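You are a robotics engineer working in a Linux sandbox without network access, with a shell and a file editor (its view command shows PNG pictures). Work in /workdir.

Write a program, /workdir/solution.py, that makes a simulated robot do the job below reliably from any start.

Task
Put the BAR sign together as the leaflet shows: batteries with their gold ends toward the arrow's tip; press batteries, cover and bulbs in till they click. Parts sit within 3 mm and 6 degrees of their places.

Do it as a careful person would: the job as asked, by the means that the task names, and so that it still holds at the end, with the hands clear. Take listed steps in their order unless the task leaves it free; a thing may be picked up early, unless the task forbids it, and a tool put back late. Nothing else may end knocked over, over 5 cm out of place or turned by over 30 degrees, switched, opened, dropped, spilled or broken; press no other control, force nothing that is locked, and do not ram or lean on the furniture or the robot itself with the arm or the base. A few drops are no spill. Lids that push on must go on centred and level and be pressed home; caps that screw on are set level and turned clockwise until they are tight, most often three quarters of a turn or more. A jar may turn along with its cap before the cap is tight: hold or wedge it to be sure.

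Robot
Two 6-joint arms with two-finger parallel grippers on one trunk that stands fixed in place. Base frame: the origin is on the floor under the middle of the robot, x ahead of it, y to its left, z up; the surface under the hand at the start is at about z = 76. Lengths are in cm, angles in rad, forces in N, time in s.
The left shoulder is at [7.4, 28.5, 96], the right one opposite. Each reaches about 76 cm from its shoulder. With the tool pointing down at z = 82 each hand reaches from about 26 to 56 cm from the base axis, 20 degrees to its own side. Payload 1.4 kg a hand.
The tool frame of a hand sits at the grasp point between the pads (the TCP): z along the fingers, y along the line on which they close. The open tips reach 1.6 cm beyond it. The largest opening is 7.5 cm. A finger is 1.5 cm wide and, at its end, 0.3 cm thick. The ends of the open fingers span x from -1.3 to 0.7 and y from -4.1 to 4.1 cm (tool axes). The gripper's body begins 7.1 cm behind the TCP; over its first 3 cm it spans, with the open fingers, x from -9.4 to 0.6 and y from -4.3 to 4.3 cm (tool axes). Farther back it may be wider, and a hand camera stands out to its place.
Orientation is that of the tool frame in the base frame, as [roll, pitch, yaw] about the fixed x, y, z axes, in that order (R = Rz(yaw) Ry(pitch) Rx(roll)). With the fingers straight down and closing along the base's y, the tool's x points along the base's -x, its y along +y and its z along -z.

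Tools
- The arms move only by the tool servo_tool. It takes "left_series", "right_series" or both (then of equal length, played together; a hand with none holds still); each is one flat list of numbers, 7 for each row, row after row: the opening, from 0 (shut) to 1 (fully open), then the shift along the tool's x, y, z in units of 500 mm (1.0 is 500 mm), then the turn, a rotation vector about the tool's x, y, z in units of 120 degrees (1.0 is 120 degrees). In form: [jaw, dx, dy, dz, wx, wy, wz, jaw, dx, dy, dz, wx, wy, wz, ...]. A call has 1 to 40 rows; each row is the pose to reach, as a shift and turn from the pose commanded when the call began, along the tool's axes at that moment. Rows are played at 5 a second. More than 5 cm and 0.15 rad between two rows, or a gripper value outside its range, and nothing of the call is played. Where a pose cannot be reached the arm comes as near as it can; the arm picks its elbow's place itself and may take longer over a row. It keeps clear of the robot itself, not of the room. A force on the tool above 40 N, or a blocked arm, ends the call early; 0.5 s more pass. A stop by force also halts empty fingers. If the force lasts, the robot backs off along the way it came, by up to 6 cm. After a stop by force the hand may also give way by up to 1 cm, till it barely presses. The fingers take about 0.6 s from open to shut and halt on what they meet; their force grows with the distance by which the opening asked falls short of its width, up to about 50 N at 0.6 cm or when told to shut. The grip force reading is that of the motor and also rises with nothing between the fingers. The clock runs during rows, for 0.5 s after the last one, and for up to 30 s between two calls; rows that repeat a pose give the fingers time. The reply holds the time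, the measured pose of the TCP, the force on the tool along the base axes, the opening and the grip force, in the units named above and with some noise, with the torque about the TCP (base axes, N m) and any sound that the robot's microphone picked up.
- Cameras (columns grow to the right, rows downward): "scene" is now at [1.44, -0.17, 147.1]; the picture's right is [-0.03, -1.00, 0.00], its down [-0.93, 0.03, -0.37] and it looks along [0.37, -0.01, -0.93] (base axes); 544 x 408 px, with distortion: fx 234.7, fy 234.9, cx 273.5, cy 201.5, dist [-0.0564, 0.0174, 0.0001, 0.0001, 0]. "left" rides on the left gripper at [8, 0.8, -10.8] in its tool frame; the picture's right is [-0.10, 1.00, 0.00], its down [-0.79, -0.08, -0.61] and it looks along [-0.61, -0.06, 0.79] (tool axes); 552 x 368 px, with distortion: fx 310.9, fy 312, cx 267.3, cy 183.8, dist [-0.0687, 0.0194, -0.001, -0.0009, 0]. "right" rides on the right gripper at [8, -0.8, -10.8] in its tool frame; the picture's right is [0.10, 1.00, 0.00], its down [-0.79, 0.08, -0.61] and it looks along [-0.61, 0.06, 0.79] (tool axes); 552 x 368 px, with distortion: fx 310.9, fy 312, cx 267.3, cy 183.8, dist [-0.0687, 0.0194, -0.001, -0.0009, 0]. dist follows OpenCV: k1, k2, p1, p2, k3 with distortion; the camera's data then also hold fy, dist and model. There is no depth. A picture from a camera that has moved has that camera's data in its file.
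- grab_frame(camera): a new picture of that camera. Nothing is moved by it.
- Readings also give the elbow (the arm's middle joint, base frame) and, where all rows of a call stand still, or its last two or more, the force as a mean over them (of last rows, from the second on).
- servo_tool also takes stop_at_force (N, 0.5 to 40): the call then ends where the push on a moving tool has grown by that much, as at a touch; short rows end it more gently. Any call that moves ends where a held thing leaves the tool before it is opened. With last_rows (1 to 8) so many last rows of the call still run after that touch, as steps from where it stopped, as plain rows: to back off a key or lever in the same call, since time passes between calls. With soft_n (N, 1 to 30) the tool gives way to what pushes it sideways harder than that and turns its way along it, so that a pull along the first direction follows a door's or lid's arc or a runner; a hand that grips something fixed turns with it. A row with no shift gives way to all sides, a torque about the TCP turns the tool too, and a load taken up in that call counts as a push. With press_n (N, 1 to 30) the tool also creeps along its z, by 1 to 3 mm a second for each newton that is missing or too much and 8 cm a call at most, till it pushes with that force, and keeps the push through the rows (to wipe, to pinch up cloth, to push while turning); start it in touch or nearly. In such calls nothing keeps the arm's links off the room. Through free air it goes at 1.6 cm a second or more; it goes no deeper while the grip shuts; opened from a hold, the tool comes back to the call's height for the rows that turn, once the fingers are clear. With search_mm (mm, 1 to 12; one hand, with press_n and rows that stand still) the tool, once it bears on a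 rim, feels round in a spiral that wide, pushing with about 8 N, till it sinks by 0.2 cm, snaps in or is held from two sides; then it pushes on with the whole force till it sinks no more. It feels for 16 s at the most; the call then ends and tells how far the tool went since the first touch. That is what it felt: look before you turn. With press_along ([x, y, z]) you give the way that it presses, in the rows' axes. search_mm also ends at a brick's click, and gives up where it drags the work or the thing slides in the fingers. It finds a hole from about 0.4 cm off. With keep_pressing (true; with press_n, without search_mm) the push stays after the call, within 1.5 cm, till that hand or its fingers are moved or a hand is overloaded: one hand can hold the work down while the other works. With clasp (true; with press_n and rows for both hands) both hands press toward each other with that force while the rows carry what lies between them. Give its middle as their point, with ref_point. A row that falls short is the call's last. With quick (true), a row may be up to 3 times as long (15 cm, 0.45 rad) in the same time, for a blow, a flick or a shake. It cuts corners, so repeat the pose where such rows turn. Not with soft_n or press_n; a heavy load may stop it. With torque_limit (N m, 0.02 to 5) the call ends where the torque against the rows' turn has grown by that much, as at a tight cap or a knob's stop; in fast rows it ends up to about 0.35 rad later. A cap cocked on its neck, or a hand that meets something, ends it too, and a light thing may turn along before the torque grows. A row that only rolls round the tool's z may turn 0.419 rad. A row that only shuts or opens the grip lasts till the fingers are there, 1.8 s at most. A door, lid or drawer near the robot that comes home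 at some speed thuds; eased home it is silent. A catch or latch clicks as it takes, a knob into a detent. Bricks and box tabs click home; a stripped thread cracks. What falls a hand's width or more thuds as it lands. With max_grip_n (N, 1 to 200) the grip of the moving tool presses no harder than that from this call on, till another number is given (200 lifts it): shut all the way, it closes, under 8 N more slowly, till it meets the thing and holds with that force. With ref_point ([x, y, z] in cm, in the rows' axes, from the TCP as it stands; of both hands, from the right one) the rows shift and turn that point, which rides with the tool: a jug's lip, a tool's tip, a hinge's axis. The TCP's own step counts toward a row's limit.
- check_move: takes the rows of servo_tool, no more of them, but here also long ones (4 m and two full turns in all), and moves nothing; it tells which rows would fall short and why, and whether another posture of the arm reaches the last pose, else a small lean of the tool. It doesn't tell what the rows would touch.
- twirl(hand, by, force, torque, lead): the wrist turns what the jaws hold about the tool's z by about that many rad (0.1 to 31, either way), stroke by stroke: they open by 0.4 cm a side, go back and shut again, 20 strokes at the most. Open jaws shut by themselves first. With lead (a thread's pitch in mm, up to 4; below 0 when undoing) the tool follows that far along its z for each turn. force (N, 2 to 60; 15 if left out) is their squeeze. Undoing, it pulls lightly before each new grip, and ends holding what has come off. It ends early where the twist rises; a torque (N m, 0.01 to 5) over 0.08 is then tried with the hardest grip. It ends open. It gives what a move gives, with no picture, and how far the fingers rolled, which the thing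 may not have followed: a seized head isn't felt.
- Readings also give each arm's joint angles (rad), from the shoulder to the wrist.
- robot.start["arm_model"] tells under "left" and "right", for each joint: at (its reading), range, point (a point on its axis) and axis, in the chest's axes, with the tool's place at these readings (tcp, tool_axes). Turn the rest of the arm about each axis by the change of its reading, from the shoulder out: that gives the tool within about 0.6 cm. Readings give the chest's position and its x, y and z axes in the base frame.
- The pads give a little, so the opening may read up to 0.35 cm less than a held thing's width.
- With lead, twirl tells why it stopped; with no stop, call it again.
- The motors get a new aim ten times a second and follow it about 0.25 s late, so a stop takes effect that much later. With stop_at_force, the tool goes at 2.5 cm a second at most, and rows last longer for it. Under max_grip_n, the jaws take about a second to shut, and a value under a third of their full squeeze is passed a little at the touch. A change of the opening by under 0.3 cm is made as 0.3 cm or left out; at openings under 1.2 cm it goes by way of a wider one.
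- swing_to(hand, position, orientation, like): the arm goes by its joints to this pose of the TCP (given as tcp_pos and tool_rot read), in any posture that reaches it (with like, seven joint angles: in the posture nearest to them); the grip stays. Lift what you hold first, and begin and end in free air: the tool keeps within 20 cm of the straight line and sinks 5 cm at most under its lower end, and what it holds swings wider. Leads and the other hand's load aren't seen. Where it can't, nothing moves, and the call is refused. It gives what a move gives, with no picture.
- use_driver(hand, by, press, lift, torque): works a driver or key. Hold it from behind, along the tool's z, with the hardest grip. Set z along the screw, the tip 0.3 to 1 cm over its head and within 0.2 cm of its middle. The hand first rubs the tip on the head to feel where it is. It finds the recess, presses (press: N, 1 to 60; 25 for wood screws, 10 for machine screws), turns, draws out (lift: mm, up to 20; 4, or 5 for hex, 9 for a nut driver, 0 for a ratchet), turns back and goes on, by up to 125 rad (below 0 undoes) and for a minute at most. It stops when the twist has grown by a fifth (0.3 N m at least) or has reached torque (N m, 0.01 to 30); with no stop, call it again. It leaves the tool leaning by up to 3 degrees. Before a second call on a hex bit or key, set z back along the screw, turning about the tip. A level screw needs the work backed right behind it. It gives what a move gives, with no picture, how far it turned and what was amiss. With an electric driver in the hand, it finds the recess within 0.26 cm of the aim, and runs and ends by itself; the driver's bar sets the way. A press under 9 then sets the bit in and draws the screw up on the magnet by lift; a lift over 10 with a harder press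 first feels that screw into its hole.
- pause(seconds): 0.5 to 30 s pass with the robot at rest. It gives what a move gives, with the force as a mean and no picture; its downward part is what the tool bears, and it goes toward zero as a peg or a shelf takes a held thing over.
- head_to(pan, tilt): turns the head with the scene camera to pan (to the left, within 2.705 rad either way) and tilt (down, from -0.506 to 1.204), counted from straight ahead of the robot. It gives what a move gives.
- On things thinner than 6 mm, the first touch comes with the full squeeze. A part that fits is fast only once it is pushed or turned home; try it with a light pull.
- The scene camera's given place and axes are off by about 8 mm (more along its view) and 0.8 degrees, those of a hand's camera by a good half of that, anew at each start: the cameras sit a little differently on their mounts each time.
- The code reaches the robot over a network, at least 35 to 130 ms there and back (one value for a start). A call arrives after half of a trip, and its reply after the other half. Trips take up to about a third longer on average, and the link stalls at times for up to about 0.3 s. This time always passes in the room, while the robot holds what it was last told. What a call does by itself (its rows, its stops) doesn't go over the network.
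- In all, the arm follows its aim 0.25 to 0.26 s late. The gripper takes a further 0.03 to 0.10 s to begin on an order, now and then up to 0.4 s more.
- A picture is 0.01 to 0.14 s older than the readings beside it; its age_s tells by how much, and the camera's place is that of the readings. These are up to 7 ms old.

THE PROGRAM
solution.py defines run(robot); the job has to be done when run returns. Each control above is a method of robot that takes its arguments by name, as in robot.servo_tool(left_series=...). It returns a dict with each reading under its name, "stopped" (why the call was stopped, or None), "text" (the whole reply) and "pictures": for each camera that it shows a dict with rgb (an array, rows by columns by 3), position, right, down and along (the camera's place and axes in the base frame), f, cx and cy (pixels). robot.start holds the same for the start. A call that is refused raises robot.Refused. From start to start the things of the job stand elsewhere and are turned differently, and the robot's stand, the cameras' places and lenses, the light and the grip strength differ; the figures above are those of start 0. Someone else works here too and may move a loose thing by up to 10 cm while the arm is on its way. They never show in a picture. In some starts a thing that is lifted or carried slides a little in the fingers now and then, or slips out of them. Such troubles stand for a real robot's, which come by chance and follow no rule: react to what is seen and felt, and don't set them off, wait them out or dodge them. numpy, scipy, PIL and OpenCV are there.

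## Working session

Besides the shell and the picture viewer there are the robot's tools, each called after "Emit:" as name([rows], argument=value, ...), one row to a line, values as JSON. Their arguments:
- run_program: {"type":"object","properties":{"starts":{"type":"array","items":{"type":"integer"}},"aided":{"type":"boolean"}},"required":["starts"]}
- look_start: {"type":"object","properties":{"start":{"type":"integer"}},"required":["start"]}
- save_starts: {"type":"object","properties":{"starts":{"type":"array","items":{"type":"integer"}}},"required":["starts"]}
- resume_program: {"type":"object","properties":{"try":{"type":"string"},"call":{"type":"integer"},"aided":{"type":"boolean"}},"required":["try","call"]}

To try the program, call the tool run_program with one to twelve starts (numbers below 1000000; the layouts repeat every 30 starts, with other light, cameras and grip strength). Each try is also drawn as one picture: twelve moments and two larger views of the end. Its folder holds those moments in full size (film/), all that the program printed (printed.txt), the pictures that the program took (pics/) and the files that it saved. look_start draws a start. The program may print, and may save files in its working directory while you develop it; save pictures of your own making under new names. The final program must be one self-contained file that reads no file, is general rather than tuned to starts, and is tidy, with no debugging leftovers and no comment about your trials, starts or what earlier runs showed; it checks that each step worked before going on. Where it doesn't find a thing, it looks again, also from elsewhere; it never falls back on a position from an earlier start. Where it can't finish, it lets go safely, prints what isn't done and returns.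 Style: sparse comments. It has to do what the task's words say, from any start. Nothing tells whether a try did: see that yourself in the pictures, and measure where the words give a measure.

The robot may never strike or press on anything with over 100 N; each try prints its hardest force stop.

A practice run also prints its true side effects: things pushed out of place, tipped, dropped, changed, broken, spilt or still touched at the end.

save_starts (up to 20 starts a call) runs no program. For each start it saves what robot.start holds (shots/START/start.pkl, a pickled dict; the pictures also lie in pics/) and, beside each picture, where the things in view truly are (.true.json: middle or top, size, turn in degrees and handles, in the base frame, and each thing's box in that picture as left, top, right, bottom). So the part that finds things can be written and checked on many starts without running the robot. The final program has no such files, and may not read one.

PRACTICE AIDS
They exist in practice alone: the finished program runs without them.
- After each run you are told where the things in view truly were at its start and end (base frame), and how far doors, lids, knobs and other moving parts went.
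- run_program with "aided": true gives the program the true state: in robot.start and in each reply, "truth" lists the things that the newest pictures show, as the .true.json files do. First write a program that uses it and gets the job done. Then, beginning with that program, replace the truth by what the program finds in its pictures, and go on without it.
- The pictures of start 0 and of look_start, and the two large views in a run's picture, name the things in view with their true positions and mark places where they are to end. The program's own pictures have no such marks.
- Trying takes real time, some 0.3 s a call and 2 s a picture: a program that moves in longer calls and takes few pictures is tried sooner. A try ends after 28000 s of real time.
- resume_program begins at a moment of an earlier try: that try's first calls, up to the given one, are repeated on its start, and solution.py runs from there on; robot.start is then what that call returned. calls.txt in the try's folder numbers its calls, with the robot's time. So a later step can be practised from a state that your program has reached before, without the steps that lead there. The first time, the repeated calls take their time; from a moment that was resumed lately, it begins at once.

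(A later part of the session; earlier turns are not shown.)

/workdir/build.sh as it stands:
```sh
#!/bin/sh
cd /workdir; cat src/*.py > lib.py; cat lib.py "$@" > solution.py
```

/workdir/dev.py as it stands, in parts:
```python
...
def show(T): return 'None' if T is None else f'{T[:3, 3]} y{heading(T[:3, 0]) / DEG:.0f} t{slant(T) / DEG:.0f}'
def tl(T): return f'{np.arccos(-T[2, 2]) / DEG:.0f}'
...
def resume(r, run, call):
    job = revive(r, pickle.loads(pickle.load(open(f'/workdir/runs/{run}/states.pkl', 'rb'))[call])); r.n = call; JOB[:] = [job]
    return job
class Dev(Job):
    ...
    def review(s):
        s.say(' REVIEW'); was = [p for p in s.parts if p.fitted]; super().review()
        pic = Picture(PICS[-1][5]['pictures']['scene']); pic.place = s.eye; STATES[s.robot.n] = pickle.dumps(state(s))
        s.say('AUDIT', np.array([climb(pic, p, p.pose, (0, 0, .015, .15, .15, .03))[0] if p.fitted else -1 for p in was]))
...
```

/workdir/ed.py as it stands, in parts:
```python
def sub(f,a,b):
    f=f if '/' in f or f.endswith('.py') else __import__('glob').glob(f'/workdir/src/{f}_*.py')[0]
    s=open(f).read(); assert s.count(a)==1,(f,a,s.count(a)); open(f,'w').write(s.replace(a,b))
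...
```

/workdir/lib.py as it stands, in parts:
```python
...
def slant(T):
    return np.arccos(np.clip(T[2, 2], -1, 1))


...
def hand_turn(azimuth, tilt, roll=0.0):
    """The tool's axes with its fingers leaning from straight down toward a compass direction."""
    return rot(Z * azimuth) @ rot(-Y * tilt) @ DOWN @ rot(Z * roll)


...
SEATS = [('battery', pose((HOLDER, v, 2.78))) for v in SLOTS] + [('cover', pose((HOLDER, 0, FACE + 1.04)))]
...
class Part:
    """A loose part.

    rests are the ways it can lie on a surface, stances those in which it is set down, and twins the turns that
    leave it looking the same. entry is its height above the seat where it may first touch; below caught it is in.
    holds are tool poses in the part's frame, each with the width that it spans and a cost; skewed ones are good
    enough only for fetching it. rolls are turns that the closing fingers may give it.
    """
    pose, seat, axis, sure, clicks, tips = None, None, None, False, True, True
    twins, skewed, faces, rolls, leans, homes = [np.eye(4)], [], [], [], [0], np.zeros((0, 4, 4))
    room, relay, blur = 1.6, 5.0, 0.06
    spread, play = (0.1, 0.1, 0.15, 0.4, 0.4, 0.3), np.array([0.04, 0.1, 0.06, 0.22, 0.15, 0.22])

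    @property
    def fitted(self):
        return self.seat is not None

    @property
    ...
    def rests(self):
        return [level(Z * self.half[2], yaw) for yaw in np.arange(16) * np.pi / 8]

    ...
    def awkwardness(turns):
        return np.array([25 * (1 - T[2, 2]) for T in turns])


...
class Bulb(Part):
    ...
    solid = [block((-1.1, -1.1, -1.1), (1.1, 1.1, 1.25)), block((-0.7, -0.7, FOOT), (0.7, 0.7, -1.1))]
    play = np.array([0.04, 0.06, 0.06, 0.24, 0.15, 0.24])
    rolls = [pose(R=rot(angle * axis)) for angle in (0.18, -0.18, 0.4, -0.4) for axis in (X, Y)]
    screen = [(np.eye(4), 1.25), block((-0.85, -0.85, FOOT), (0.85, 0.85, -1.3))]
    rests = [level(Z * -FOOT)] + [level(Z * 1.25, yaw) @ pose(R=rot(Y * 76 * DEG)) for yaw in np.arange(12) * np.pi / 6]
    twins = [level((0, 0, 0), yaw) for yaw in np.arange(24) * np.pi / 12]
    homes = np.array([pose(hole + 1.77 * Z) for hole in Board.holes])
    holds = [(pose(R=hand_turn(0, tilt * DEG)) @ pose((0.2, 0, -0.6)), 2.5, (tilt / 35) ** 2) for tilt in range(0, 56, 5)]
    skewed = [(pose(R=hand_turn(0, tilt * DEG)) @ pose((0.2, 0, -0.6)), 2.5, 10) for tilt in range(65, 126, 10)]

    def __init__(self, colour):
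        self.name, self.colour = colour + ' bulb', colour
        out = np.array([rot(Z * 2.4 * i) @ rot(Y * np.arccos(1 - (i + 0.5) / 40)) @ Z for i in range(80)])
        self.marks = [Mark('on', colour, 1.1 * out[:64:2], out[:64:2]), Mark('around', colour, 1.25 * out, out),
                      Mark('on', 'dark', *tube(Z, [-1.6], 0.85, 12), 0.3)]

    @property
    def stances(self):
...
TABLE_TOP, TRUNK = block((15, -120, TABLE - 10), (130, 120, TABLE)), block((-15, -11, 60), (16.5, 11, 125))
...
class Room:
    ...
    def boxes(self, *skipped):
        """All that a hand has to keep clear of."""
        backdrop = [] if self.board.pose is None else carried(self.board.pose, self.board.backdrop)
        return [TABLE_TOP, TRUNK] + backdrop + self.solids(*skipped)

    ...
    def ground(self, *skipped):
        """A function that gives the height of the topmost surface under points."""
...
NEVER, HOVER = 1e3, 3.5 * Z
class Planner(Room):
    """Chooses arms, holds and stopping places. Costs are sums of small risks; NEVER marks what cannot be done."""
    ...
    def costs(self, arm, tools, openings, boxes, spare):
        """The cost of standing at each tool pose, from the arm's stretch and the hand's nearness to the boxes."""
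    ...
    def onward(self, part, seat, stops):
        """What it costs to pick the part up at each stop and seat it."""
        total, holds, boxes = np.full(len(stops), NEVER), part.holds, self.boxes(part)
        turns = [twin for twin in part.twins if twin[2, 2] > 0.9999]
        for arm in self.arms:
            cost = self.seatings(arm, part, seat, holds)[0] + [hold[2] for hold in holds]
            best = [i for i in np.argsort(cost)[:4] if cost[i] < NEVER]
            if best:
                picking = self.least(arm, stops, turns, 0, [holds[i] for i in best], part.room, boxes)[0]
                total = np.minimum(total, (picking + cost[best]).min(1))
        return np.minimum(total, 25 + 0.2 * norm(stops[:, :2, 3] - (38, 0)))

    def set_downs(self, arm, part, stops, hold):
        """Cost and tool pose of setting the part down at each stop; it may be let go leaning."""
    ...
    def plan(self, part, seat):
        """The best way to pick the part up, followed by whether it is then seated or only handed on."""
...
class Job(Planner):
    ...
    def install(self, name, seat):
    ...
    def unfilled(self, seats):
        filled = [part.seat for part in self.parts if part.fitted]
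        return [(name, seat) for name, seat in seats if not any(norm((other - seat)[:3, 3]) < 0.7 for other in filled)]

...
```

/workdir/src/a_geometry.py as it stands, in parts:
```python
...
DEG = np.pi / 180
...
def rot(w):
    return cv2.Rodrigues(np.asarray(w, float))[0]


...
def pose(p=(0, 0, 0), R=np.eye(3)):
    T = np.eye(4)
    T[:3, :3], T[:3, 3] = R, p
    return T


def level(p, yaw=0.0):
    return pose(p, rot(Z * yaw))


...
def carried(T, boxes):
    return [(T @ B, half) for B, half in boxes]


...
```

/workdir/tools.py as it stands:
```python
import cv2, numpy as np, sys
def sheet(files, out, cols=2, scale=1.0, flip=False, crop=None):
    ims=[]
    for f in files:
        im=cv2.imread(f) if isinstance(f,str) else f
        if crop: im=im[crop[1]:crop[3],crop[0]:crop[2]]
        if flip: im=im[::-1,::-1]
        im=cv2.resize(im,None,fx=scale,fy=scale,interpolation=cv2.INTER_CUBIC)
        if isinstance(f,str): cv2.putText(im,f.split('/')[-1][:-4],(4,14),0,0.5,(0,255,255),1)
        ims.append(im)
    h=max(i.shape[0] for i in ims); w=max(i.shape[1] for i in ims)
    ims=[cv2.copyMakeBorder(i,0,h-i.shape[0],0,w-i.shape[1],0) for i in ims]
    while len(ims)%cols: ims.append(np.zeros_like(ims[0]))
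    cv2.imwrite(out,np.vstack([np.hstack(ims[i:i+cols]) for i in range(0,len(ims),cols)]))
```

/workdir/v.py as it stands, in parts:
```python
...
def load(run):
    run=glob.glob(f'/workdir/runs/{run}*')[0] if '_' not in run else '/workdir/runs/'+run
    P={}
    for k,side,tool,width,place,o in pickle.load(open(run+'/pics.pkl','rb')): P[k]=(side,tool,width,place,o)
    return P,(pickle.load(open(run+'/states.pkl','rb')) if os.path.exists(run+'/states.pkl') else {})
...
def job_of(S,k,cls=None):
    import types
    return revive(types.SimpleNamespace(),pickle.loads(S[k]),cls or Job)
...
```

```bash
cd /workdir && cat src/c_hand.py src/f_room.py; cat v.py dev.py x.py xr.py
```

```text
# ---------------------------------------------------------------- the hand (tool frame)

FINGER_Z = np.array([-4.5, -3.5, -2.5, -1.5, -0.5, 0.5, 1.5])
FINGER_FRONT = [0.72, 0.74, 0.71, 0.83, 0.65, 0.73, 0.70]
FINGER_BACK = [-4.6, -3.93, -3.3, -2.67, -2.07, -1.35, -0.4]
FINGER_THICK = [2.07, 1.63, 1.26, 0.70, 0.64, 0.40, 0.24]
TIP = 1.6
FULL = 7.5
PADS = np.array([(x, 0, z) for x in (-0.3, 0.7) for z in (-1, 0, 0.8, TIP)])


def finger_edges(width):
    edges = []
    for s in (-1, 1):
        outer = np.c_[FINGER_FRONT, s * (width / 2 + np.array(FINGER_THICK)), FINGER_Z]
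        inner = np.c_[FINGER_BACK, np.full(7, s * width / 2), FINGER_Z][1:]
        edges += [line('finger', a, b, s * Y, 0.25) for a, b in zip(outer, outer[1:])]
        edges += [line('finger', a, b, -s * Y, 0.35) for a, b in zip(inner, inner[1:])]
    return edges


def hand_outlines(width):
    """Convex pieces that cover the hand in its own camera's picture."""
    pieces = [np.array(list(itertools.product((-4, 0.8), (-7, 7), (-8, -6))), float)]
    sections = [(TIP, -0.32, 0.26), (0.5, -1.35, 0.44), (-1.4, -2.65, 0.8), (-4.5, -4.7, 2.15), (-6.3, -6.5, 2.9)]
    for s, pair in itertools.product((-1, 1), zip(sections, sections[1:])):
        pieces.append(np.array([(x, s * (width / 2 + t), z) for z, back, thick in pair
                                for x in (back, 0.76) for t in (0, thick)]))
    return pieces


def hand_points(width):
    """Balls (x, y, z, radius) that cover the fingers, the gripper's body and the camera."""
    balls = []
    for z in (TIP, 1.3, 0.95, 0.55, 0.1, -0.4, -1, -1.7, -2.5, -3.4, -4.3, -5.3, -6.3):
        back = np.interp(z, [-6.3, -1.4, 0.5, TIP], [-6.5, -2.65, -1.35, -0.32])
        thick = np.interp(z, [-6.3, -4.5, -1.4, 0.5, TIP], [2.9, 2.15, 0.8, 0.44, 0.26])
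        for x in np.linspace(back, 0.74, 4 if z == TIP else 2):
            balls += [(x, s * (width / 2 + t), z, 0) for s in (-1, 1) for t in (0, thick)]
    balls += itertools.product(np.linspace(-8.6, -0.2, 5), np.linspace(-3.5, 3.5, 4), [-7.9], [1.1])
    balls += itertools.product((-7.4, -1.4), (-2.5, 2.5), (-11, -15), [2.6])
    balls += [(8.5, y, -11.45, 1.75) for y in (-0.85, 0.85)] + [(6, 0, -12.5, 1.75), (3, 0, -12.5, 1.75)]
    return np.array(balls, float)


def hand_turn(azimuth, tilt, roll=0.0):
    """The tool's axes with its fingers leaning from straight down toward a compass direction."""
    return rot(Z * azimuth) @ rot(-Y * tilt) @ DOWN @ rot(Z * roll)


# ---------------------------------------------------------------- what is where

# Views for learning an arm's errors: the thing, a place in its frame, and the hand's azimuth, least tilt and roll.
VIEWS = {
    'left': [('sign', (0, -6, 14), -10, 20, 0), ('sign', (-9, -4, 9), 0, 25, 0), ('sign', (9, -5, 10), -20, 25, 0),
             ('sign', (-13, -4, 8), 0, 20, 80), ('sign', (-4, -13, 10), 0, 10, -30), ('sign', (14, -13, 10), 10, 15, 0)],
    'right': [('sign', (15, -7, 14), 35, 22, 0), ('sign', (10, -11, 11), 50, 20, 0), ('sign', (17, -5, 8), 35, 28, 0),
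              ('sign', (18, -14, 10), 40, 10, 30), ('board', (20, -10, 17), 0, 10, 0), ('board', (27, -4, 15), -5, 12, 0)],
}
TABLE_TOP, TRUNK = block((15, -120, TABLE - 10), (130, 120, TABLE)), block((-15, -11, 60), (16.5, 11, 125))
TILTS = [rot(rot(Z * way * np.pi / 4) @ X * angle * DEG) for way in range(8) for angle in (8, 16, 24, 32)]


class Room:
    """Both arms, and what is known of the things on the table."""

    def __init__(self, robot):
        self.robot = robot
        self.arms = [Arm(robot, 'left'), Arm(robot, 'right')]
        self.parts = [Battery(), Battery(), Cover(), Tile('B', 'cream'), Tile('A', 'yellow'), Tile('R', 'teal')]
        self.parts += [Bulb(colour) for colour, places in SOCKETS.items() for _ in places]
        self.board, self.sign, self.eye = Board(), Sign(self.parts), None

    @property
    def loose(self):
        return [part for part in self.parts if not part.fitted]

    def solids(self, *skipped):
        things = [thing for thing in [self.board, self.sign] + self.parts if thing.pose is not None and thing not in skipped]
        solids = [box for thing in things for box in carried(thing.pose, thing.solid)]
        if self.sign in things and not self.sign.sure:
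            solids += carried(self.board.pose, [self.board.sign_room])
        return solids

    def boxes(self, *skipped):
        """All that a hand has to keep clear of."""
        backdrop = [] if self.board.pose is None else carried(self.board.pose, self.board.backdrop)
        return [TABLE_TOP, TRUNK] + backdrop + self.solids(*skipped)

    def screens(self, *skipped):
        """All that can hide an edge from a camera."""
        things = [thing for thing in [self.board, self.sign] + self.loose if thing.pose is not None and thing not in skipped]
        return [box for thing in things for box in carried(thing.pose, thing.screen)]

    def ground(self, *skipped):
        """A function that gives the height of the topmost surface under points."""
        def cell(P):
            return np.clip(np.round((P[..., :2] + (0, 100)) * 5), 0, 999).astype(np.int32)

        heights = np.full((1000, 1000), TABLE, np.float32)
        for C in sorted((apply(B, corners(half)) for B, half in self.solids(*skipped)), key=lambda C: C[:, 2].max()):
            cv2.fillConvexPoly(heights, cv2.convexHull(cell(C)), C[:, 2].max())
        return lambda P: heights[tuple(np.moveaxis(cell(P), -1, 0)[::-1])]

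    def park(self, arm):
        home = pose((20, 48 * arm.outward, TABLE + 23), DOWN)
        if norm(arm.tool[:3, 3] - home[:3, 3]) > 4:
            arm.travel(home, self.boxes())

    def use(self, arm):
        for other in self.arms:
            if other is not arm:
                self.park(other)

    def scene(self):
        """A picture from the head, with the arms out of the way."""
        self.use(None)
        pic = Picture(self.robot.grab_frame(camera='scene')['pictures']['scene'])
        if self.eye is not None:
            pic.place = self.eye
        return pic

    def find_board(self):
        """The board, level and at its known height, fixes the head camera's place."""
        top = TABLE + BOARD_HEIGHT
        places = grid(np.arange(40, 80, 1.5), np.arange(-35, 35, 1.5), np.arange(-110, -69, 4) * DEG)
        poses = np.array([level((x, y, top), yaw) for x, y, yaw in places])
        for pan, tilt in ((0, 0.95), (0, 1.1), (0.3, 0.9), (-0.3, 0.9)):
            self.robot.head_to(pan=pan, tilt=tilt)
            pic = self.scene()
            fit = best_fit((Fit(pic, guess, self.board.edges, [0.014] * 3 + [1.2] * 3, [5, 4, 3, 2], pivot=pic.place)
                            for _, guess in search(pic, self.board, poses, (0, 0, 0.03, 1, 1, 0), 2)), 0.45, 60)
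            if fit:
                self.board.pose = flat(fit.pose, top)
                self.eye = pic.place = self.board.pose @ inv(fit.pose) @ pic.place
                return pic
        raise Trouble('the board is not in sight')

    def find_sign(self, pic):
        sign = self.sign
        places = grid(np.arange(-36, 20, 1.5), np.arange(-15, 13, 1.5), np.arange(-40, 41, 5) * DEG)
        poses = np.array([self.board.pose @ level((x, y, 0), yaw) for x, y, yaw in places])
        fit = best_fit((Fit(pic, guess, sign.edges, (0.002, 0.002, 0.05, 1, 1, 0.05), [3, 2, 2, 1.5], own=sign.screen)
                        for _, guess in search(pic, sign, poses, (0, 0, 0.05, 1, 1, 0), 2)), 0.45, 90)
        if not fit:
            raise Trouble('the sign is not in sight')
        self.move_sign(fit.pose)

    def move_sign(self, seen):
        self.sign.pose, self.sign.sure = flat(seen, TABLE + BOARD_HEIGHT), True
        for part in self.parts:
            if part.fitted:
                part.pose = self.sign.pose @ part.seat

    def fit_target(self, target, arm, pic, rough=False):
        """Fits the sign or the board in a hand's picture. With rough, the arm may be far from where it is thought to be."""
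        starts = [None]
        if rough:
            turns = np.arange(-14, 15, 1.75) * DEG
            steps = grid(turns, turns, (-0.07, 0, 0.07), [0], [0], (-2, 0, 2))
            poses = pic.place @ np.array([motion(d) for d in steps]) @ inv(pic.place) @ target.pose
            starts = [T for _, T in search(pic, target, poses, [0.03] * 3 + [0.6] * 3, 5, 1.2)]
        spread = [0.05] * 3 + [2] * 3 if rough else [0.02] * 3 + [0.7] * 3
        fits = (Fit(pic, target.pose, target.edges, spread, reaches, self.screens(target), arm.tool, start, target.screen)
                for start in starts for reaches in ([7, 5, 3, 2], [13, 9, 5, 3, 2], [24, 18, 14, 10, 7, 4, 2, 2]))
        return best_fit(fits, 0.72 if rough else 0.66, 50 if rough else 28, 0.85)

    def calibrate(self, arm):
        """Learns an arm's errors from several views of the sign and the board."""
        self.use(arm)
        for name, place, azimuth, tilt, roll in VIEWS[arm.side]:
            target = getattr(self, name)
            turns = [hand_turn(azimuth * DEG, (tilt + more) * DEG, roll * DEG) for more in range(0, 31, 5)]
            goal = arm.first_reached([pose(apply(target.pose, place), turn) for turn in turns])
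            if goal is not None:
                arm.travel(goal, self.boxes())
                if not arm.measured:
                    arm.measure_mount()
                pic = arm.picture()
                fit = (arm.sightings and self.fit_target(target, arm, pic)) or self.fit_target(target, arm, pic, rough=True)
                if fit:
                    arm.learn(target.pose @ inv(fit.pose) @ arm.tool, fit.info)
        return len(arm.sightings) >= 3

    def settled(self, part, places):
        """The poses in which a part can lie at these places: level, and tipped over a step where there is one."""
        ground, hull = self.ground(*self.loose), part.hull
        poses = np.array([pose(p) for p in places]).reshape(-1, 1, 4, 4) @ np.array(part.rests)
        poses = poses.reshape(-1, 4, 4)
        poses = poses[part.tips | (poses[:, 2, 2] < 0.9) | (poses[:, 2, 3] < TABLE + BOARD_HEIGHT + part.half[2] + 0.1)]
        found = [poses, self.board.pose @ part.homes]
        for some in np.array_split(poses, len(poses) // 500 + 1) if part.tips else []:
            tipped = some[np.ptp(ground(some[:, None, :3, 3] + hull @ some[:, :3, :3].transpose(0, 2, 1)), axis=1) > 0.5]
            turns = np.array(TILTS) @ tipped[:, None, :3, :3]
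            P = hull @ turns.swapaxes(2, 3)
            heights = (ground(P + tipped[:, None, None, :3, 3]) - P[..., 2]).max(2)
            rows, lowest = np.arange(len(tipped)), heights.argmin(1)
            tipped[:, :3, :3], tipped[:, 2, 3] = turns[rows, lowest], heights[rows, lowest]
            found.append(tipped)
        return np.concatenate(found)

    def vacant(self, part, pic, poses):
        """Whether each pose is clear of the other parts, and not in line with a like part that is already fitted."""
        P, eye = poses[..., :3, 3], pic.place[:3, 3]
        clear = clearance(P, self.solids(part, self.board, self.sign)) > 0.3
        for other in self.parts:
            if other.fitted and other.name == part.name:
                clear &= norm(np.cross(other.pose[:3, 3] - eye, unit(P - eye))) > 1.7
        return clear

    def hunt(self, part, pic, near=None, within=3.0):
        """Poses at which the picture seems to show such a part, with their likeness, best first."""
        if near is None:
            P = apply(self.board.pose, grid(np.arange(-54, 54, 0.8), np.arange(-34, 23, 0.8), [0]))
            if part.colour == 'black':
                P = P[norm(apply(inv(self.sign.pose), P) - HOLDER * X) > 3]
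        else:
            P = near[:3, 3] + grid(*[np.arange(-within, within + 0.1, 0.5)] * 2, [0])
        P[:, 2] = self.ground(*self.loose)(P)
        column = P[:, None] + np.linspace(0.6, 2 * part.half[2], 5)[:, None] * Z
        shown = sample(pic.colour(part.colour) * pic.free, pic.pixels(column)).max(1) > 0.3
        poses = self.settled(part, P[shown & (apply(inv(pic.place), P)[:, 2] > 4)])
        if near is not None:
            poses = np.concatenate([poses[norm(poses[:, :2, 3] - near[:2, 3]) < 1.5 * within], [near]])
        spread = np.multiply(part.spread, (0.6, 0.6, 0.8, 0.9, 0.9, 0.4) if part.tips else (0, 0, 5, 1, 1, near is not None))
        found = search(pic, part, poses[self.vacant(part, pic, poses)], spread, 8)
        return [item for item in found if self.vacant(part, pic, item[1])]

    def fit_part(self, part, pic, near, within=3.0):
        """Fits a loose part that lies about at the given pose. A part that was seen well keeps its turn if the picture allows."""
        screens, ground, reaches = self.screens(part), self.ground(*self.loose), [7, 5, 3, 2, 2]
        centred = climb(pic, part, near, (0, 0, 0, 0.4, 0.4, 0.3))[1]
        if part.sure and isinstance(part, Slab):
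            fit = Fit(pic, centred, part.edges, np.multiply(part.spread, (0.15, 0.15, 0.15, 1, 1, 1)), reaches, screens)
            if fit.count >= 30 and fit.share > 0.88:
                return fit
        guesses = [near, centred] + [guess for _, guess in self.hunt(part, pic, near, within)]
        resting = []
        for fit in (Fit(pic, guess, part.edges, part.spread, reaches, screens) for guess in guesses):
            hull, match = apply(fit.pose, part.hull), likeness(pic, part, fit.pose[None])[0]
            toppled = 30 * abs(slant(fit.pose) - slant(near)) if part.sure else 8 * slant(fit.pose)
            fit.score += 150 * match - toppled * (not part.tips)
            if match > 0.5 and (hull[:, 2] - ground(hull)).min() < 0.8 and fit.pose[2, 3] > ground(fit.pose[:3, 3]) - 1.5:
                resting += [fit] * int(self.vacant(part, pic, fit.pose))
        return best_fit(resting, 0.62, 14)


# usage: python3 v.py run call[:what[:half]] ...   (draws the state's model edges over the picture, as known at the NEXT picture)
import sys
exec(open('/workdir/lib.py').read()); exec(open('/workdir/dev.py').read())
from tools import sheet
def load(run):
    run=glob.glob(f'/workdir/runs/{run}*')[0] if '_' not in run else '/workdir/runs/'+run
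    P={}
    for k,side,tool,width,place,o in pickle.load(open(run+'/pics.pkl','rb')): P[k]=(side,tool,width,place,o)
    return P,(pickle.load(open(run+'/states.pkl','rb')) if os.path.exists(run+'/states.pkl') else {})
def pic_of(P,k):
    side,tool,width,place,o=P[k]
    p=Picture(o['pictures'][side]); p.place=place; p.n=k; p.tool=tool; p.width=width; p.raw=np.asarray(o['pictures'][side]['rgb']); p.truth=o.get('truth'); p.side=side
    if side!='scene':
        for piece in hand_outlines(width): p.cover(apply(inv(place)@tool,piece))
    return p
def job_of(S,k,cls=None):
    import types
    return revive(types.SimpleNamespace(),pickle.loads(S[k]),cls or Job)
def zoom(p,c,half=70,size=500,dots=(),gamma=1.0,label=''):
    c=p.pixels(np.array(c,float)) if len(c)==3 else np.array(c,float)
    k=size/(2*half)*(1 if p.side=='scene' else -1)
    M=np.array([[k,0,size/2-k*c[0]],[0,k,size/2-k*c[1]]])
    im=cv2.warpAffine((255*(p.raw[...,::-1]/255.)**gamma).astype(np.uint8),M,(size,size),flags=cv2.INTER_CUBIC)
    for D,col in dots:
        D=np.array(D,float)
        if not len(D): continue
        for u in (p.pixels(D) if D.shape[1]==3 else D)@M[:,:2].T+M[:,2]:
            if np.abs(u).max()<5000: cv2.circle(im,tuple(int(a) for a in np.round(u*4)),5,col,-1,cv2.LINE_AA,2)
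    cv2.putText(im,f'{p.n} {label}',(4,16),0,.6,(0,255,255),1)
    return im
def edgedots(p,thing,T): return apply(T,np.vstack([e[1] for e in thing.edges((inv(T)@p.place)[:3,3])]))
def whole(p,gamma=1.0):
    im=(255*(p.raw[...,::-1]/255.)**gamma).astype(np.uint8)
    im=np.ascontiguousarray(im if p.side=='scene' else im[::-1,::-1]); cv2.putText(im,f'{p.n}',(4,16),0,.6,(0,255,255),1); return im
if __name__=='__main__':
    P,S=load(sys.argv[1]); ims=[whole(pic_of(P,int(k)),.8) for k in sys.argv[2:]]
    ims=[cv2.resize(i,(552,368)) for i in ims]
    while len(ims)%3 and len(ims)>3: ims.append(ims[0]*0)
    cv2.imwrite('v/a.png',np.vstack([np.hstack(ims[i:i+3]) for i in range(0,len(ims),3)]))

import pickle, sys, os, glob, time
np.set_printoptions(precision=2, suppress=True, linewidth=200)
class Spy:
    def __init__(s, robot, first=0):
        s.r, s.start, s.Refused, s.log, s.n, s.truth, s.loud, s.t = robot, robot.start, robot.Refused, [], first, robot.start.get('truth') or [], False, 0
    def __getattr__(s, name):
        f = getattr(s.r, name)
        def call(**kw):
            s.n += 1
            o = f(**kw)
            s.last = o; s.t = o.get('t', s.t)
            s.log.append((s.n, name, kw, {k: v for k, v in o.items() if k not in ('pictures', 'truth')}))
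            if o.get('truth'): s.truth = o['truth']
            if name == 'grab_frame' and kw['camera'] == 'scene': PICS.append((s.n, 'scene', np.eye(4), 0, JOB[0].eye if JOB and JOB[0].eye is not None else np.eye(4), o))
            if name != 'grab_frame' and (s.loud or o.get('stopped') or o.get('heard')):
                side = 'left' if 'left_series' in kw or kw.get('hand') == 'left' else 'right'
                print('   ', s.n, name[:5], side[0], len(kw.get(side + '_series', [])) // 7, {k: v for k, v in kw.items() if 'series' not in k and k not in ('like', 'position', 'orientation', 'press_along')} or '', np.array(o[side + '_tcp_pos']), 'F', np.array(o[side + '_contact_force']), 'w', o[side + '_width'], (o.get('stopped') or '').replace('; the commanded pose is now the measured one', ' [reset]'), o.get('heard') or '')
            return o
        return call
    def dump(s): pickle.dump(s.log, open('log.pkl', 'wb'))
    def find(s, part):
        name = {'battery': 'battery', 'cover': 'battery cover'}.get(part.name) or (part.colour + (' letter tile' if 'tile' in part.name else ' globe bulb'))
        T = [t for t in s.truth if t['name'] == name and 'centre' in t]
        if part.pose is not None: T.sort(key=lambda t: norm(np.array(t['centre']) - part.pose[:3, 3]))
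        return T[0] if T else None
PICS, JOB = [], []
def brief(t): return '' if t is None else f"T{t['centre']} y{t['yaw']:.0f} t{t['tilt']}"
def rel(A, T):
    d = between(A, T); return f'{d[3:]} {np.round(d[:3] / DEG, 1)}'
def show(T): return 'None' if T is None else f'{T[:3, 3]} y{heading(T[:3, 0]) / DEG:.0f} t{slant(T) / DEG:.0f}'
def tl(T): return f'{np.arccos(-T[2, 2]) / DEG:.0f}'
def save(name, obj): pickle.dump(obj, open(name + '.pkl', 'wb'))
def fs(f): return 'nofit' if not f else f'{f.count}/{f.share:.2f}'
_picture = Arm.picture
def _spy_picture(a, *args, **kw):
    pic = _picture(a, *args, **kw)
    if isinstance(a.robot, Spy):
        PICS.append((a.robot.n, a.side, a.tool, a.width, pic.place, a.robot.last))
        if JOB: STATES[a.robot.n] = pickle.dumps(state(JOB[0]))
    return pic
Arm.picture = _spy_picture
STATES = {}
def state(job):
    things = job.parts + [job.board, job.sign]
    def plain(v): return ('@arm', job.arms.index(v)) if isinstance(v, Arm) else ('@thing', things.index(v)) if isinstance(v, (Part, Board, Sign)) else v
    return dict(arms=[{k: v for k, v in a.__dict__.items() if k not in ('robot', 'reply')} for a in job.arms],
                things=[{k: plain(v) for k, v in t.__dict__.items() if k not in ('marks', 'holds', 'skewed', 'flanks', 'solid', 'fittings', 'floors', 'frames', 'parts')} for t in things],
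                job={k: plain(v) for k, v in job.__dict__.items() if k not in ('robot', 'arms', 'parts', 'board', 'sign')})
def revive(robot, st, cls=None):
    import types
    job = (cls or Dev)(types.SimpleNamespace(start=pickle.load(open('/workdir/shots/0/start.pkl', 'rb')))); job.robot = robot
    things = job.parts + [job.board, job.sign]
    def rich(v): return (job.arms if v[0] == '@arm' else things)[v[1]] if isinstance(v, tuple) and len(v) == 2 and isinstance(v[0], str) and v[0][:1] == '@' else v
    for a, d in zip(job.arms, st['arms']): a.__dict__.update(d); a.robot = robot
    for t, d in zip(things, st['things']): t.__dict__.update({k: rich(v) for k, v in d.items()})
    job.__dict__.update({k: rich(v) for k, v in st['job'].items()})
    if 'anchor' in job.__dict__: job.anchors = [job.anchor]
    return job
def resume(r, run, call):
    job = revive(r, pickle.loads(pickle.load(open(f'/workdir/runs/{run}/states.pkl', 'rb'))[call])); r.n = call; JOB[:] = [job]
    return job
class Dev(Job):
    def say(s, *a): print(getattr(s.robot, 'n', ''), *a)
    def tr(s, part): return brief(s.robot.find(part)) if isinstance(s.robot, Spy) else ''
    def survey(s, pic):
        new = [p for p in s.parts if p.pose is None]; first = len(new) == 14
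        super().survey(pic)
        s.say('board', show(s.board.pose), 'sign', show(s.sign.pose))
        for p in s.loose:
            if p in new and (not first or not len(p.homes) or p.pose is None): print('   ', p.name, show(p.pose), s.tr(p))
    def calibrate(s, arm):
        ok = super().calibrate(arm); s.say('calibrated', arm.side, len(arm.sightings)); return ok
    def fit_part(s, part, pic, near, within=3.0):
        f = super().fit_part(part, pic, near, within); s.say(' spot', part.name, fs(f), show(f.pose) if f else '', s.tr(part)); return f
    def plan(s, part, seat, *a, **k):
        w = super().plan(part, seat, *a, **k)
        s.say(' plan', part.name, w and f'{w[0]:.1f} {w[1].side} tilt {tl(w[3])} span {w[2][1]:.1f} direct {w[4]}'); return w
    def advance(s, name, seat):
        STATES[s.robot.n] = pickle.dumps(state(s))
        s.say('ADVANCE', name, seat[:2, 3], 't', round(s.robot.t), 'real', round(time.time() - T0)); return super().advance(name, seat)
    def fit_held(s, pic, *o):
        g = s.grip; f = super().fit_held(pic, *o); s.heldnote = f'held {fs(f)} d{rel(pose(g[:3, 3]), pose(s.grip[:3, 3], s.grip[:3, :3] @ g[:3, :3].T))} w{s.arm.width}'
        if sys._getframe(1).f_code.co_name != 'observe': s.say(' ', s.heldnote, 'at', s.grip[:3, 3])
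        return f
    def fit_target(s, *a, **k):
        f = super().fit_target(*a, **k); s.targetnote = fs(f); return f
    def observe(s, seat, **k):
        off = super().observe(seat, **k)
        s.say('  obs', off, np.round(rotvec((s.part.pose @ inv(s.place))[:3, :3]) / DEG, 1), 'sign', s.targetnote, s.heldnote, s.tr(s.part)); return off
    def press(s):
        ok = super().press(); s.say('  pressed', ok); return ok
    def set_down(s, seat=None):
        s.say(' set down', 'aside' * (seat is None)); return super().set_down(seat)
    def turn(s, part):
        s.say(' TURN', part.name); return super().turn(part)
    def free(s, part, *a):
        s.say(' FREE', part.name); return super().free(part, *a)
    def seated(s, part, *a):
        ok = super().seated(part, *a); s.say('  seated', ok, s.tr(part)); return ok
    def review(s):
        s.say(' REVIEW'); was = [p for p in s.parts if p.fitted]; super().review()
        pic = Picture(PICS[-1][5]['pictures']['scene']); pic.place = s.eye; STATES[s.robot.n] = pickle.dumps(state(s))
        s.say('AUDIT', np.array([climb(pic, p, p.pose, (0, 0, .015, .15, .15, .03))[0] if p.fitted else -1 for p in was]))
    def descend(s, arm, tool):
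        try: return super().descend(arm, tool)
        finally: s.say('  landed', (arm.tool - tool)[:3, 3])
_run = run
def run(robot):
    global T0
    T0 = time.time()
    spy = Spy(robot)
    out, sys.stdout = sys.stdout, open('out.txt', 'w', buffering=1)
    try: main(spy)
    except Exception:
        import traceback; traceback.print_exc(file=sys.stdout); print('EXC', traceback.format_exc()[-200:], file=out)
    finally: spy.dump(); save('pics', PICS); save('states', STATES); sys.stdout = out
def fresh(r):
    job = Dev(r); JOB[:] = [job]; return job
def main(r):
    global Job
    def Job(robot):
        job = Dev(robot); JOB[:] = [job]; return job
    _run(r)
def main(r):
    job = resume(r, '029_start18', 99)
    for name, seat in job.unfilled(SEATS)[:1]: job.install(name, seat)
```

```bash
cd /workdir && cat > t66.py <<'EOF'
from v import *
P,S=load('032_start30'); j=job_of(S,348)
b=[p for p in j.loose if p.name=='white bulb'][0]; print(show(b.pose), j.sign.sure, len(j.shunned))
print([ (p.name, show(p.pose)) for p in j.loose])
print('board', show(j.board.pose), 'sign', show(j.sign.pose))
seat=[s for n,s in SEATS if n=='white bulb'][2]
g=j.ground(b)
for place in ((51.8,-3.1),(40,-8),(46,-12)):
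  z=g(np.array([[*place,0]]))[0]
  for yaw in range(0,360,90):
    b.pose=level((*place,z+1.25),yaw*DEG)@pose(R=rot(Y*76*DEG))
    holds=b.holds+b.skewed
    tools=np.array([b.pose@t@h[0] for t in b.twins for h in holds])
    for arm in j.arms[1:]:
        c0=j.costs(arm,tools,4.1,[],0.015); c1=j.costs(arm,tools,4.1,[TABLE_TOP]+carried(j.board.pose,j.board.solid),0.015); c2=j.costs(arm,tools,4.1,j.boxes(b),0.015)
        print(place,z,yaw,(c0<NEVER).sum(),(c1<NEVER).sum(),(c2<NEVER).sum(), 'awk', np.round(b.awkwardness(b.twins)[:3],1))
EOF
python3 t66.py; grep -n "def shifted" -A6 src/a_geometry.py
```

```text
[51.31 -3.39 78.76] y-12 t76 True 0
[('white bulb', '[51.31 -3.39 78.76] y-12 t76'), ('yellow bulb', '[ 48.91 -28.44  80.77] y-91 t0'), ('yellow bulb', '[ 43.11 -28.36  80.77] y-91 t0'), ('yellow bulb', '[ 48.99 -22.44  80.77] y-91 t0'), ('yellow bulb', '[ 48.74 -40.44  80.77] y-91 t0'), ('yellow bulb', '[ 43.19 -22.36  80.77] y-91 t0')]
board [55.01 -6.52 77.2 ] y-91 t0 sign [55.71 14.33 77.2 ] y-91 t0
(51.8, -3.1) 77.2 0 38 0 0 awk [0. 0. 0.]
(51.8, -3.1) 77.2 90 47 0 0 awk [0. 0. 0.]
(51.8, -3.1) 77.2 180 109 0 0 awk [0. 0. 0.]
(51.8, -3.1) 77.2 270 159 7 0 awk [0. 0. 0.]
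(40, -8) 77.2 0 58 6 6 awk [0. 0. 0.]
(40, -8) 77.2 90 72 31 31 awk [0. 0. 0.]
(40, -8) 77.2 180 67 0 0 awk [0. 0. 0.]
(40, -8) 77.2 270 146 22 19 awk [0. 0. 0.]
(46, -12) 77.2 0 54 2 2 awk [0. 0. 0.]
(46, -12) 77.2 90 74 4 4 awk [0. 0. 0.]
(46, -12) 77.2 180 65 0 0 awk [0. 0. 0.]
(46, -12) 77.2 270 171 6 3 awk [0. 0. 0.]
61:def shifted(T, d):
62-    return pose(d) @ T
63-
64-
65-def norm(v):
66-    return np.linalg.norm(v, axis=-1)
67-
```

```bash
cd /workdir && cat ed.py | head -20 && python3 - <<'EOF'
from ed import *
sub('d',"""    skewed = [(pose(R=hand_turn(0, tilt * DEG)) @ pose((0.2, 0, -0.6)), 2.5, 10) for tilt in range(65, 126, 10)]
""","""    sideways = [(pose(R=hand_turn(0, tilt * DEG, roll)) @ pose(-Z), 2.5, 6 + 10 * abs(roll))
                for tilt in (*range(-85, -24, 10), *range(55, 126, 10)) for roll in (-0.45, -0.22, 0, 0.22, 0.45)]
""")
sub('d',"""    @property
    def stances(self):
        \"\"\"One that has fallen over may have to be laid down another way round before it can be stood up.\"\"\"
        return self.rests if self.pose is None or slant(self.pose) > 0.8 else self.rests[:1]
""","""    @property
    def fallen(self):
        return self.pose is None or slant(self.pose) > 0.8

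    @property
    def skewed(self):
        return self.sideways if self.fallen else []

    @property
    def stances(self):
        \"\"\"One that has fallen over may have to be laid down another way round before it can be stood up.\"\"\"
        return self.rests if self.fallen else self.rests[:1]
""")
sub('g',"""            best = [i for i in np.argsort(cost)[:4] if cost[i] < NEVER]
""","""            best = [i for i in np.argsort(cost)[:12 if part.fallen else 4] if cost[i] < NEVER]
""")
sub('d',"""    pose, seat, axis, sure, clicks, tips = None, None, None, False, True, True
""","""    pose, seat, axis, sure, fallen, clicks, tips = None, None, None, False, False, True, True
""")
EOF
./build.sh; cat > t65.py <<'EOF'
from v import *
P,S=load('032_start30'); j=job_of(S,348)
b=[p for p in j.loose if p.name=='white bulb'][0]; print(show(b.pose))
seat=[s for n,s in SEATS if n=='white bulb'][2]
g=j.ground(b)
for place in ((51.3,-3.4),(44,-10),(58,-12)):
  z=g(np.array([[*place,0]]))[0]
  for yaw in range(-12,340,45):
    b.pose=level((*place,z+1.25),yaw*DEG)@pose(R=rot(Y*76*DEG))
    t=time.time(); w=Planner.plan(j,b,seat); note=''
    if w and not w[4]:
        stops=j.stops(b); c=j.set_downs(w[1],b,stops,w[2])[0]+j.onward(b,seat,stops); note=show(stops[c.argmin()])+f' onward {j.onward(b,seat,stops[[c.argmin()]])}'
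    print(yaw,place,w and f'{w[0]:.1f} {w[1].side} tilt {tl(w[3])} hold {tl(w[2][0])} direct {w[4]}',note,f'{time.time()-t:.1f}s',flush=True)
EOF
timeout 560 python3 t65.py
```

```text
def sub(f,a,b):
    f=f if '/' in f or f.endswith('.py') else __import__('glob').glob(f'/workdir/src/{f}_*.py')[0]
    s=open(f).read(); assert s.count(a)==1,(f,a,s.count(a)); open(f,'w').write(s.replace(a,b))
def cut(f,a,b,new):
    f=f if '/' in f or f.endswith('.py') else __import__('glob').glob(f'/workdir/src/{f}_*.py')[0]
    s=open(f).read(); assert s.count(a)==1,(f,a,s.count(a)); i=s.index(a); j=s.index(b,i+1) if b else len(s); open(f,'w').write(s[:i]+new+s[j:])
[51.31 -3.39 78.76] y-12 t76
-12 (51.3, -3.4) 23.3 right tilt 49 hold 125 direct False [34.23  9.77 77.25] y90 t76 onward [5.92] 13.7s
33 (51.3, -3.4) 20.5 right tilt 19 hold 95 direct False [34.23  9.77 77.25] y90 t76 onward [5.92] 12.0s
78 (51.3, -3.4) 21.2 right tilt 39 hold 115 direct False [34.23  9.77 77.25] y90 t76 onward [5.92] 12.6s
123 (51.3, -3.4) 25.4 right tilt 15 hold 75 direct False [45.01 -6.38 78.45] y-150 t76 onward [3.08] 12.6s
168 (51.3, -3.4) 10.0 left tilt 51 hold 25 direct True  6.3s
213 (51.3, -3.4) 6.6 left tilt 41 hold 35 direct True  0.3s
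258 (51.3, -3.4) 14.5 right tilt 41 hold 35 direct False [34.01 -6.23 78.82] y0 t0 onward [0.2] 13.0s
303 (51.3, -3.4) 24.8 right tilt 15 hold 75 direct False [45.01 -6.38 78.45] y-150 t76 onward [3.08] 15.2s
-12 (44, -10) 19.2 left tilt 29 hold 105 direct False [34.23  9.77 77.25] y-120 t76 onward [4.24] 16.7s
33 (44, -10) 20.0 right tilt 9 hold 85 direct False [34.23  9.77 77.25] y90 t76 onward [5.92] 17.0s
78 (44, -10) 14.2 left tilt 31 hold 45 direct True  9.1s
123 (44, -10) 8.0 left tilt 51 hold 25 direct True  8.8s
168 (44, -10) 8.0 left tilt 51 hold 25 direct True  8.9s
213 (44, -10) 12.7 left tilt 52 hold 25 direct True  8.7s
258 (44, -10) 16.8 right tilt 11 hold 65 direct False [45.01 -6.38 78.45] y-150 t76 onward [3.08] 15.9s
303 (44, -10) 18.5 right tilt 1 hold 75 direct False [45.01 -6.38 78.45] y-150 t76 onward [3.08] 16.4s
-12 (58, -12) 20.5 right tilt 29 hold 105 direct False [34.23  9.77 77.25] y90 t76 onward [5.92] 14.4s
33 (58, -12) 20.5 right tilt 29 hold 105 direct False [34.23  9.77 77.25] y90 t76 onward [5.92] 14.0s
78 (58, -12) 21.2 right tilt 49 hold 125 direct False [34.23  9.77 77.25] y90 t76 onward [5.92] 15.2s
123 (58, -12) 20.9 left tilt 43 hold 35 direct True  8.5s
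168 (58, -12) 10.2 left tilt 51 hold 25 direct True  8.4s
213 (58, -12) 14.2 right tilt 31 hold 45 direct False [34.01 -6.23 78.82] y0 t0 onward [0.2] 14.7s
258 (58, -12) 14.6 right tilt 41 hold 35 direct False [34.01 -6.23 78.82] y0 t0 onward [0.2] 15.0s
303 (58, -12) 23.2 right tilt 15 hold 75 direct False [45.01 -6.38 78.45] y-150 t76 onward [3.08] 16.2s
```

```bash
cd /workdir && tail -25 runs/032_start30/out.txt | cut -c1-200; python3 - <<'EOF'
import pickle
S=pickle.load(open('runs/032_start30/states.pkl','rb')); print(sorted(S)[-12:])
EOF
cat > xr.py <<'EOF'
def main(r):
    job = resume(r, '032_start30', 342)
    for name, seat in job.unfilled(SEATS)[:1]: job.install(name, seat)
    job.review()
EOF
./build.sh dev.py xr.py
```

```text
430  FREE white bulb
430  TURN white bulb
Trying again: the white bulb cannot be gripped.
430  REVIEW
432 board [55.01 -6.52 77.2 ] y-91 t0 sign [55.71 14.33 77.2 ] y-91 t0
432 AUDIT [0.4  0.4  0.86 0.93 0.91 0.85 0.9  0.96]
432 ADVANCE white bulb [ 0. -5.] t 850 real 982
434  spot white bulb 60/0.83 [51.37 -3.5  78.91] y-14 t71 T[51.2, -2.4, 78.3] y52 t77
436  spot white bulb 57/0.79 [51.36 -3.54 78.88] y-14 t71 T[51.2, -2.4, 78.3] y52 t77
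436  plan white bulb None
436  FREE white bulb
436  TURN white bulb
Trying again: the white bulb cannot be gripped.
436  REVIEW
438 board [55.01 -6.52 77.2 ] y-91 t0 sign [55.71 14.33 77.2 ] y-91 t0
438 AUDIT [0.4  0.4  0.87 0.93 0.91 0.86 0.9  0.95]
438 ADVANCE white bulb [ 0. -5.] t 865 real 999
440  spot white bulb 59/0.82 [51.4  -3.46 78.75] y-15 t70 T[51.2, -2.4, 78.3] y52 t77
442  spot white bulb 62/0.86 [51.31 -3.43 78.89] y-15 t70 T[51.2, -2.4, 78.3] y52 t77
442  plan white bulb None
442  FREE white bulb
442  TURN white bulb
Trying again: the white bulb cannot be gripped.
Giving up: the white bulb is not in its place.
Not done: white bulb, yellow bulb, yellow bulb, yellow bulb, yellow bulb, yellow bulb
[420, 422, 424, 426, 428, 430, 432, 434, 436, 438, 440, 442]
```

Emit:
resume_program(try="032_start30", call=342, aided=true)

```text
start 30: the program ran to its end; ended at 734 s after 42 calls; force stops 0; side effects: none; picture: runs/033_start30/film.png
truly, at the start (base frame, cm): cream letter tile middle [55.3, -35.4, 78.2], turned -96.0 degrees; yellow letter tile middle [55.9, -28.0, 78.2], turned 111.0 degrees; teal letter tile middle [62.1, -19.5, 78.2], turned -81.0 degrees; yellow globe bulb middle [43.9, -21.5, 79.9], turned -90.0 degrees; yellow globe bulb middle [49.7, -21.5, 79.9], turned -90.0 degrees; white globe bulb middle [43.9, -33.5, 79.9], turned -90.0 degrees; white globe bulb middle [49.7, -33.5, 79.9], turned -90.0 degrees; yellow globe bulb middle [49.7, -27.5, 79.9], turned -90.0 degrees; yellow globe bulb middle [49.7, -39.5, 79.9], turned -90.0 degrees; white globe bulb middle [43.9, -39.5, 79.9], turned -90.0 degrees; yellow globe bulb middle [43.9, -27.5, 79.9], turned -90.0 degrees; battery middle [34.9,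 18.8, 76.7], turned 135.0 degrees; battery middle [38.9, 25.5, 77.4], turned -179.0 degrees; battery cover middle [66.0, -41.2, 78.2], turned 9.0 degrees; green project board middle [55.5, -5.5, 77.5], turned -90.0 degrees; arrow sign middle [56.0, 14.9, 78.8], turned -90.0 degrees
truly, at the end (base frame, cm): cream letter tile middle [55.9, 21.0, 80.0], turned -90.0 degrees; yellow letter tile middle [55.9, 15.6, 80.0], turned -90.0 degrees; teal letter tile middle [55.9, 10.2, 80.0], turned -90.0 degrees; yellow globe bulb middle [43.9, -21.5, 79.9], turned -90.0 degrees; yellow globe bulb middle [49.7, -21.5, 79.9], turned -90.0 degrees; white globe bulb middle [50.9, 15.2, 81.2], turned 4.0 degrees; white globe bulb middle [55.9, 5.0, 81.2], turned -61.0 degrees; yellow globe bulb middle [49.7, -27.5, 79.9], turned -90.0 degrees; yellow globe bulb middle [49.7, -39.5, 79.9], turned -90.0 degrees; white globe bulb middle [60.9, 15.2, 81.2], turned 178.0 degrees; yellow globe bulb middle [43.9, -27.5, 79.9], turned -90.0 degrees; battery cover middle [55.9, 28.5, 80.1], turned 90.0 degrees; teal t-shirt middle [29.1, 68.9, 79.1], its own corners (two of the hem, then the upper outer ends) [[25.9, 67.8, 76.9], [28.5, 67.1, 76.1], [34.9, 60.3, 76.1], [26.4, 78.9, 76.2]], the middle of its top edge [33.5, 70.6, 76.2], 21% lying open; blunt pencil middle [42.5, -65.1, 76.4], turned -91.0 degrees; blunt pencil middle [44.7, -65.1, 76.4], turned -90.0 degrees; folded booklet middle [51.0, 58.0, 76.1], turned 5.0 degrees
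truly, parts that move: coin tube rack slides from 0 (shut) to 40 (open) mm: -0 at the start, -0 to -0 on the way, -0 at the end; coin sorter crank turns from 0 (shut) to 360 (open) degrees: -0 at the start, -0 to -0 on the way, -0 at the end
```

```bash
cd /workdir && cut -c1-220 runs/033_start30/out.txt; grep -n "def likeness" -B2 -A22 src/b_pictures.py | head -60
```

```text
342 ADVANCE white bulb [ 0. -5.] t 0 real 0
344  spot white bulb 59/0.82 [51.85 -3.1  78.1 ] y-10 t77 T[51.2, -2.4, 78.3] y52 t77
346  spot white bulb 58/0.81 [51.54 -3.37 78.64] y-10 t76 T[51.2, -2.4, 78.3] y52 t77
346  plan white bulb 25.9 left tilt 41 span 2.5 direct False
349  spot white bulb 53/0.76 [51.39 -3.31 78.62] y-11 t77 T[51.2, -2.4, 78.3] y52 t77
350   landed [-0.08 -0.01 -0.  ]
353   held 25/0.62 d[-0.01 -0.02 -0.1 ] [0.2 1.8 1.2] w2.24 at [-0.07 -0.02  0.95]
353  set down 
355   held 13/0.59 d[-0.02  0.01 -0.06] [-2.7 22.1  5.5] w2.24 at [-0.09 -0.01  0.89]
361  spot white bulb 26/0.87 [33.62  8.1  77.54] y-113 t76 T[34.5, 9.0, 77.1] y-101 t77
361 ADVANCE white bulb [ 0. -5.] t 689 real 98
361  plan white bulb 4.7 left tilt 41 span 2.5 direct True
363  spot white bulb 63/0.88 [33.71  8.11 77.49] y-122 t76 T[34.5, 9.0, 77.1] y-101 t77
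365   landed [ 0.02 -0.1   0.35]
368   held 45/0.85 d[ 0.04 -0.01 -0.02] [-0.2 -1.5  0.2] w2.33 at [-0.34 -0.01  0.89]
370   obs [-0.1   0.1   3.58] [0.4 1.6 0. ] sign 541/0.85 held 43/0.83 d[ 0.02  0.01 -0.05] [ 0.1  1.2 -0.1] w2.33 T[50.9, 15.2, 84.8] y5 t3
372   obs [-0.02  0.1   1.53] [0.3 1.3 0.2] sign 435/0.79 held 46/0.88 d[ 0.02 -0.   -0.03] [-0.1  0.9  0.1] w2.33 T[51.0, 15.2, 82.7] y5 t2
375   obs [-0.03  0.04  0.13] [ 0.1 -1.6 -0.1] sign 293/0.79 held 28/0.74 d[-0.05  0.02  0.04] [ 0.3 -2.2 -0.2] w2.33 T[50.9, 15.2, 81.3] y5 t1
    377 servo l 6  [49.83 15.34 82.21] F [ 0.8 -0.1 15.3] w 2.33  snap
377   pressed True
382  REVIEW
384 board [55.01 -6.52 77.2 ] y-91 t0 sign [55.64 14.45 77.2 ] y-91 t0
384 AUDIT [0.4  0.4  0.87 0.93 0.8  0.88 0.9  0.96 0.96]
119-
120-
121:def likeness(pic, shape, poses):
122-    """How well the picture shows the shape at each pose, from 0 to 1."""
123-    T = inv(pic.place) @ poses
124-    matches = [np.concatenate([mark.match(pic, T[i:i + 2000]) for i in range(0, len(T), 2000)]) for mark in shape.marks]
125-    return np.exp(np.average(np.log(0.15 + 0.85 * np.array(matches)), 0, [mark.weight for mark in shape.marks]))
126-
127-
128-def climb(pic, shape, start, spread, rounds=9, crowd=70):
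129-    """Improves a pose by random steps about the world's axes; returns its likeness and the pose."""
130-    draw = np.random.default_rng(0)
131-    spread, best = np.array(spread, float), np.zeros(6)
132-    for i in range(rounds):
133-        steps = best + draw.normal(size=(crowd, 6)) * spread * 0.75 ** i
134-        steps[0] = best
135-        poses = np.tile(start, (crowd, 1, 1))
136-        poses[:, :3, :3] = Rotation.from_rotvec(steps[:, :3]).as_matrix() @ start[:3, :3]
137-        poses[:, :3, 3] += steps[:, 3:]
138-        scores = likeness(pic, shape, poses)
139-        order = np.argsort(0.002 * np.square(steps / (spread + 1e-9)).sum(1) - scores)
140-        best = steps[order[:5]].mean(0) if i < rounds - 2 else steps[order[0]]
141-    return scores[order[0]], poses[order[0]]
142-
143-
```

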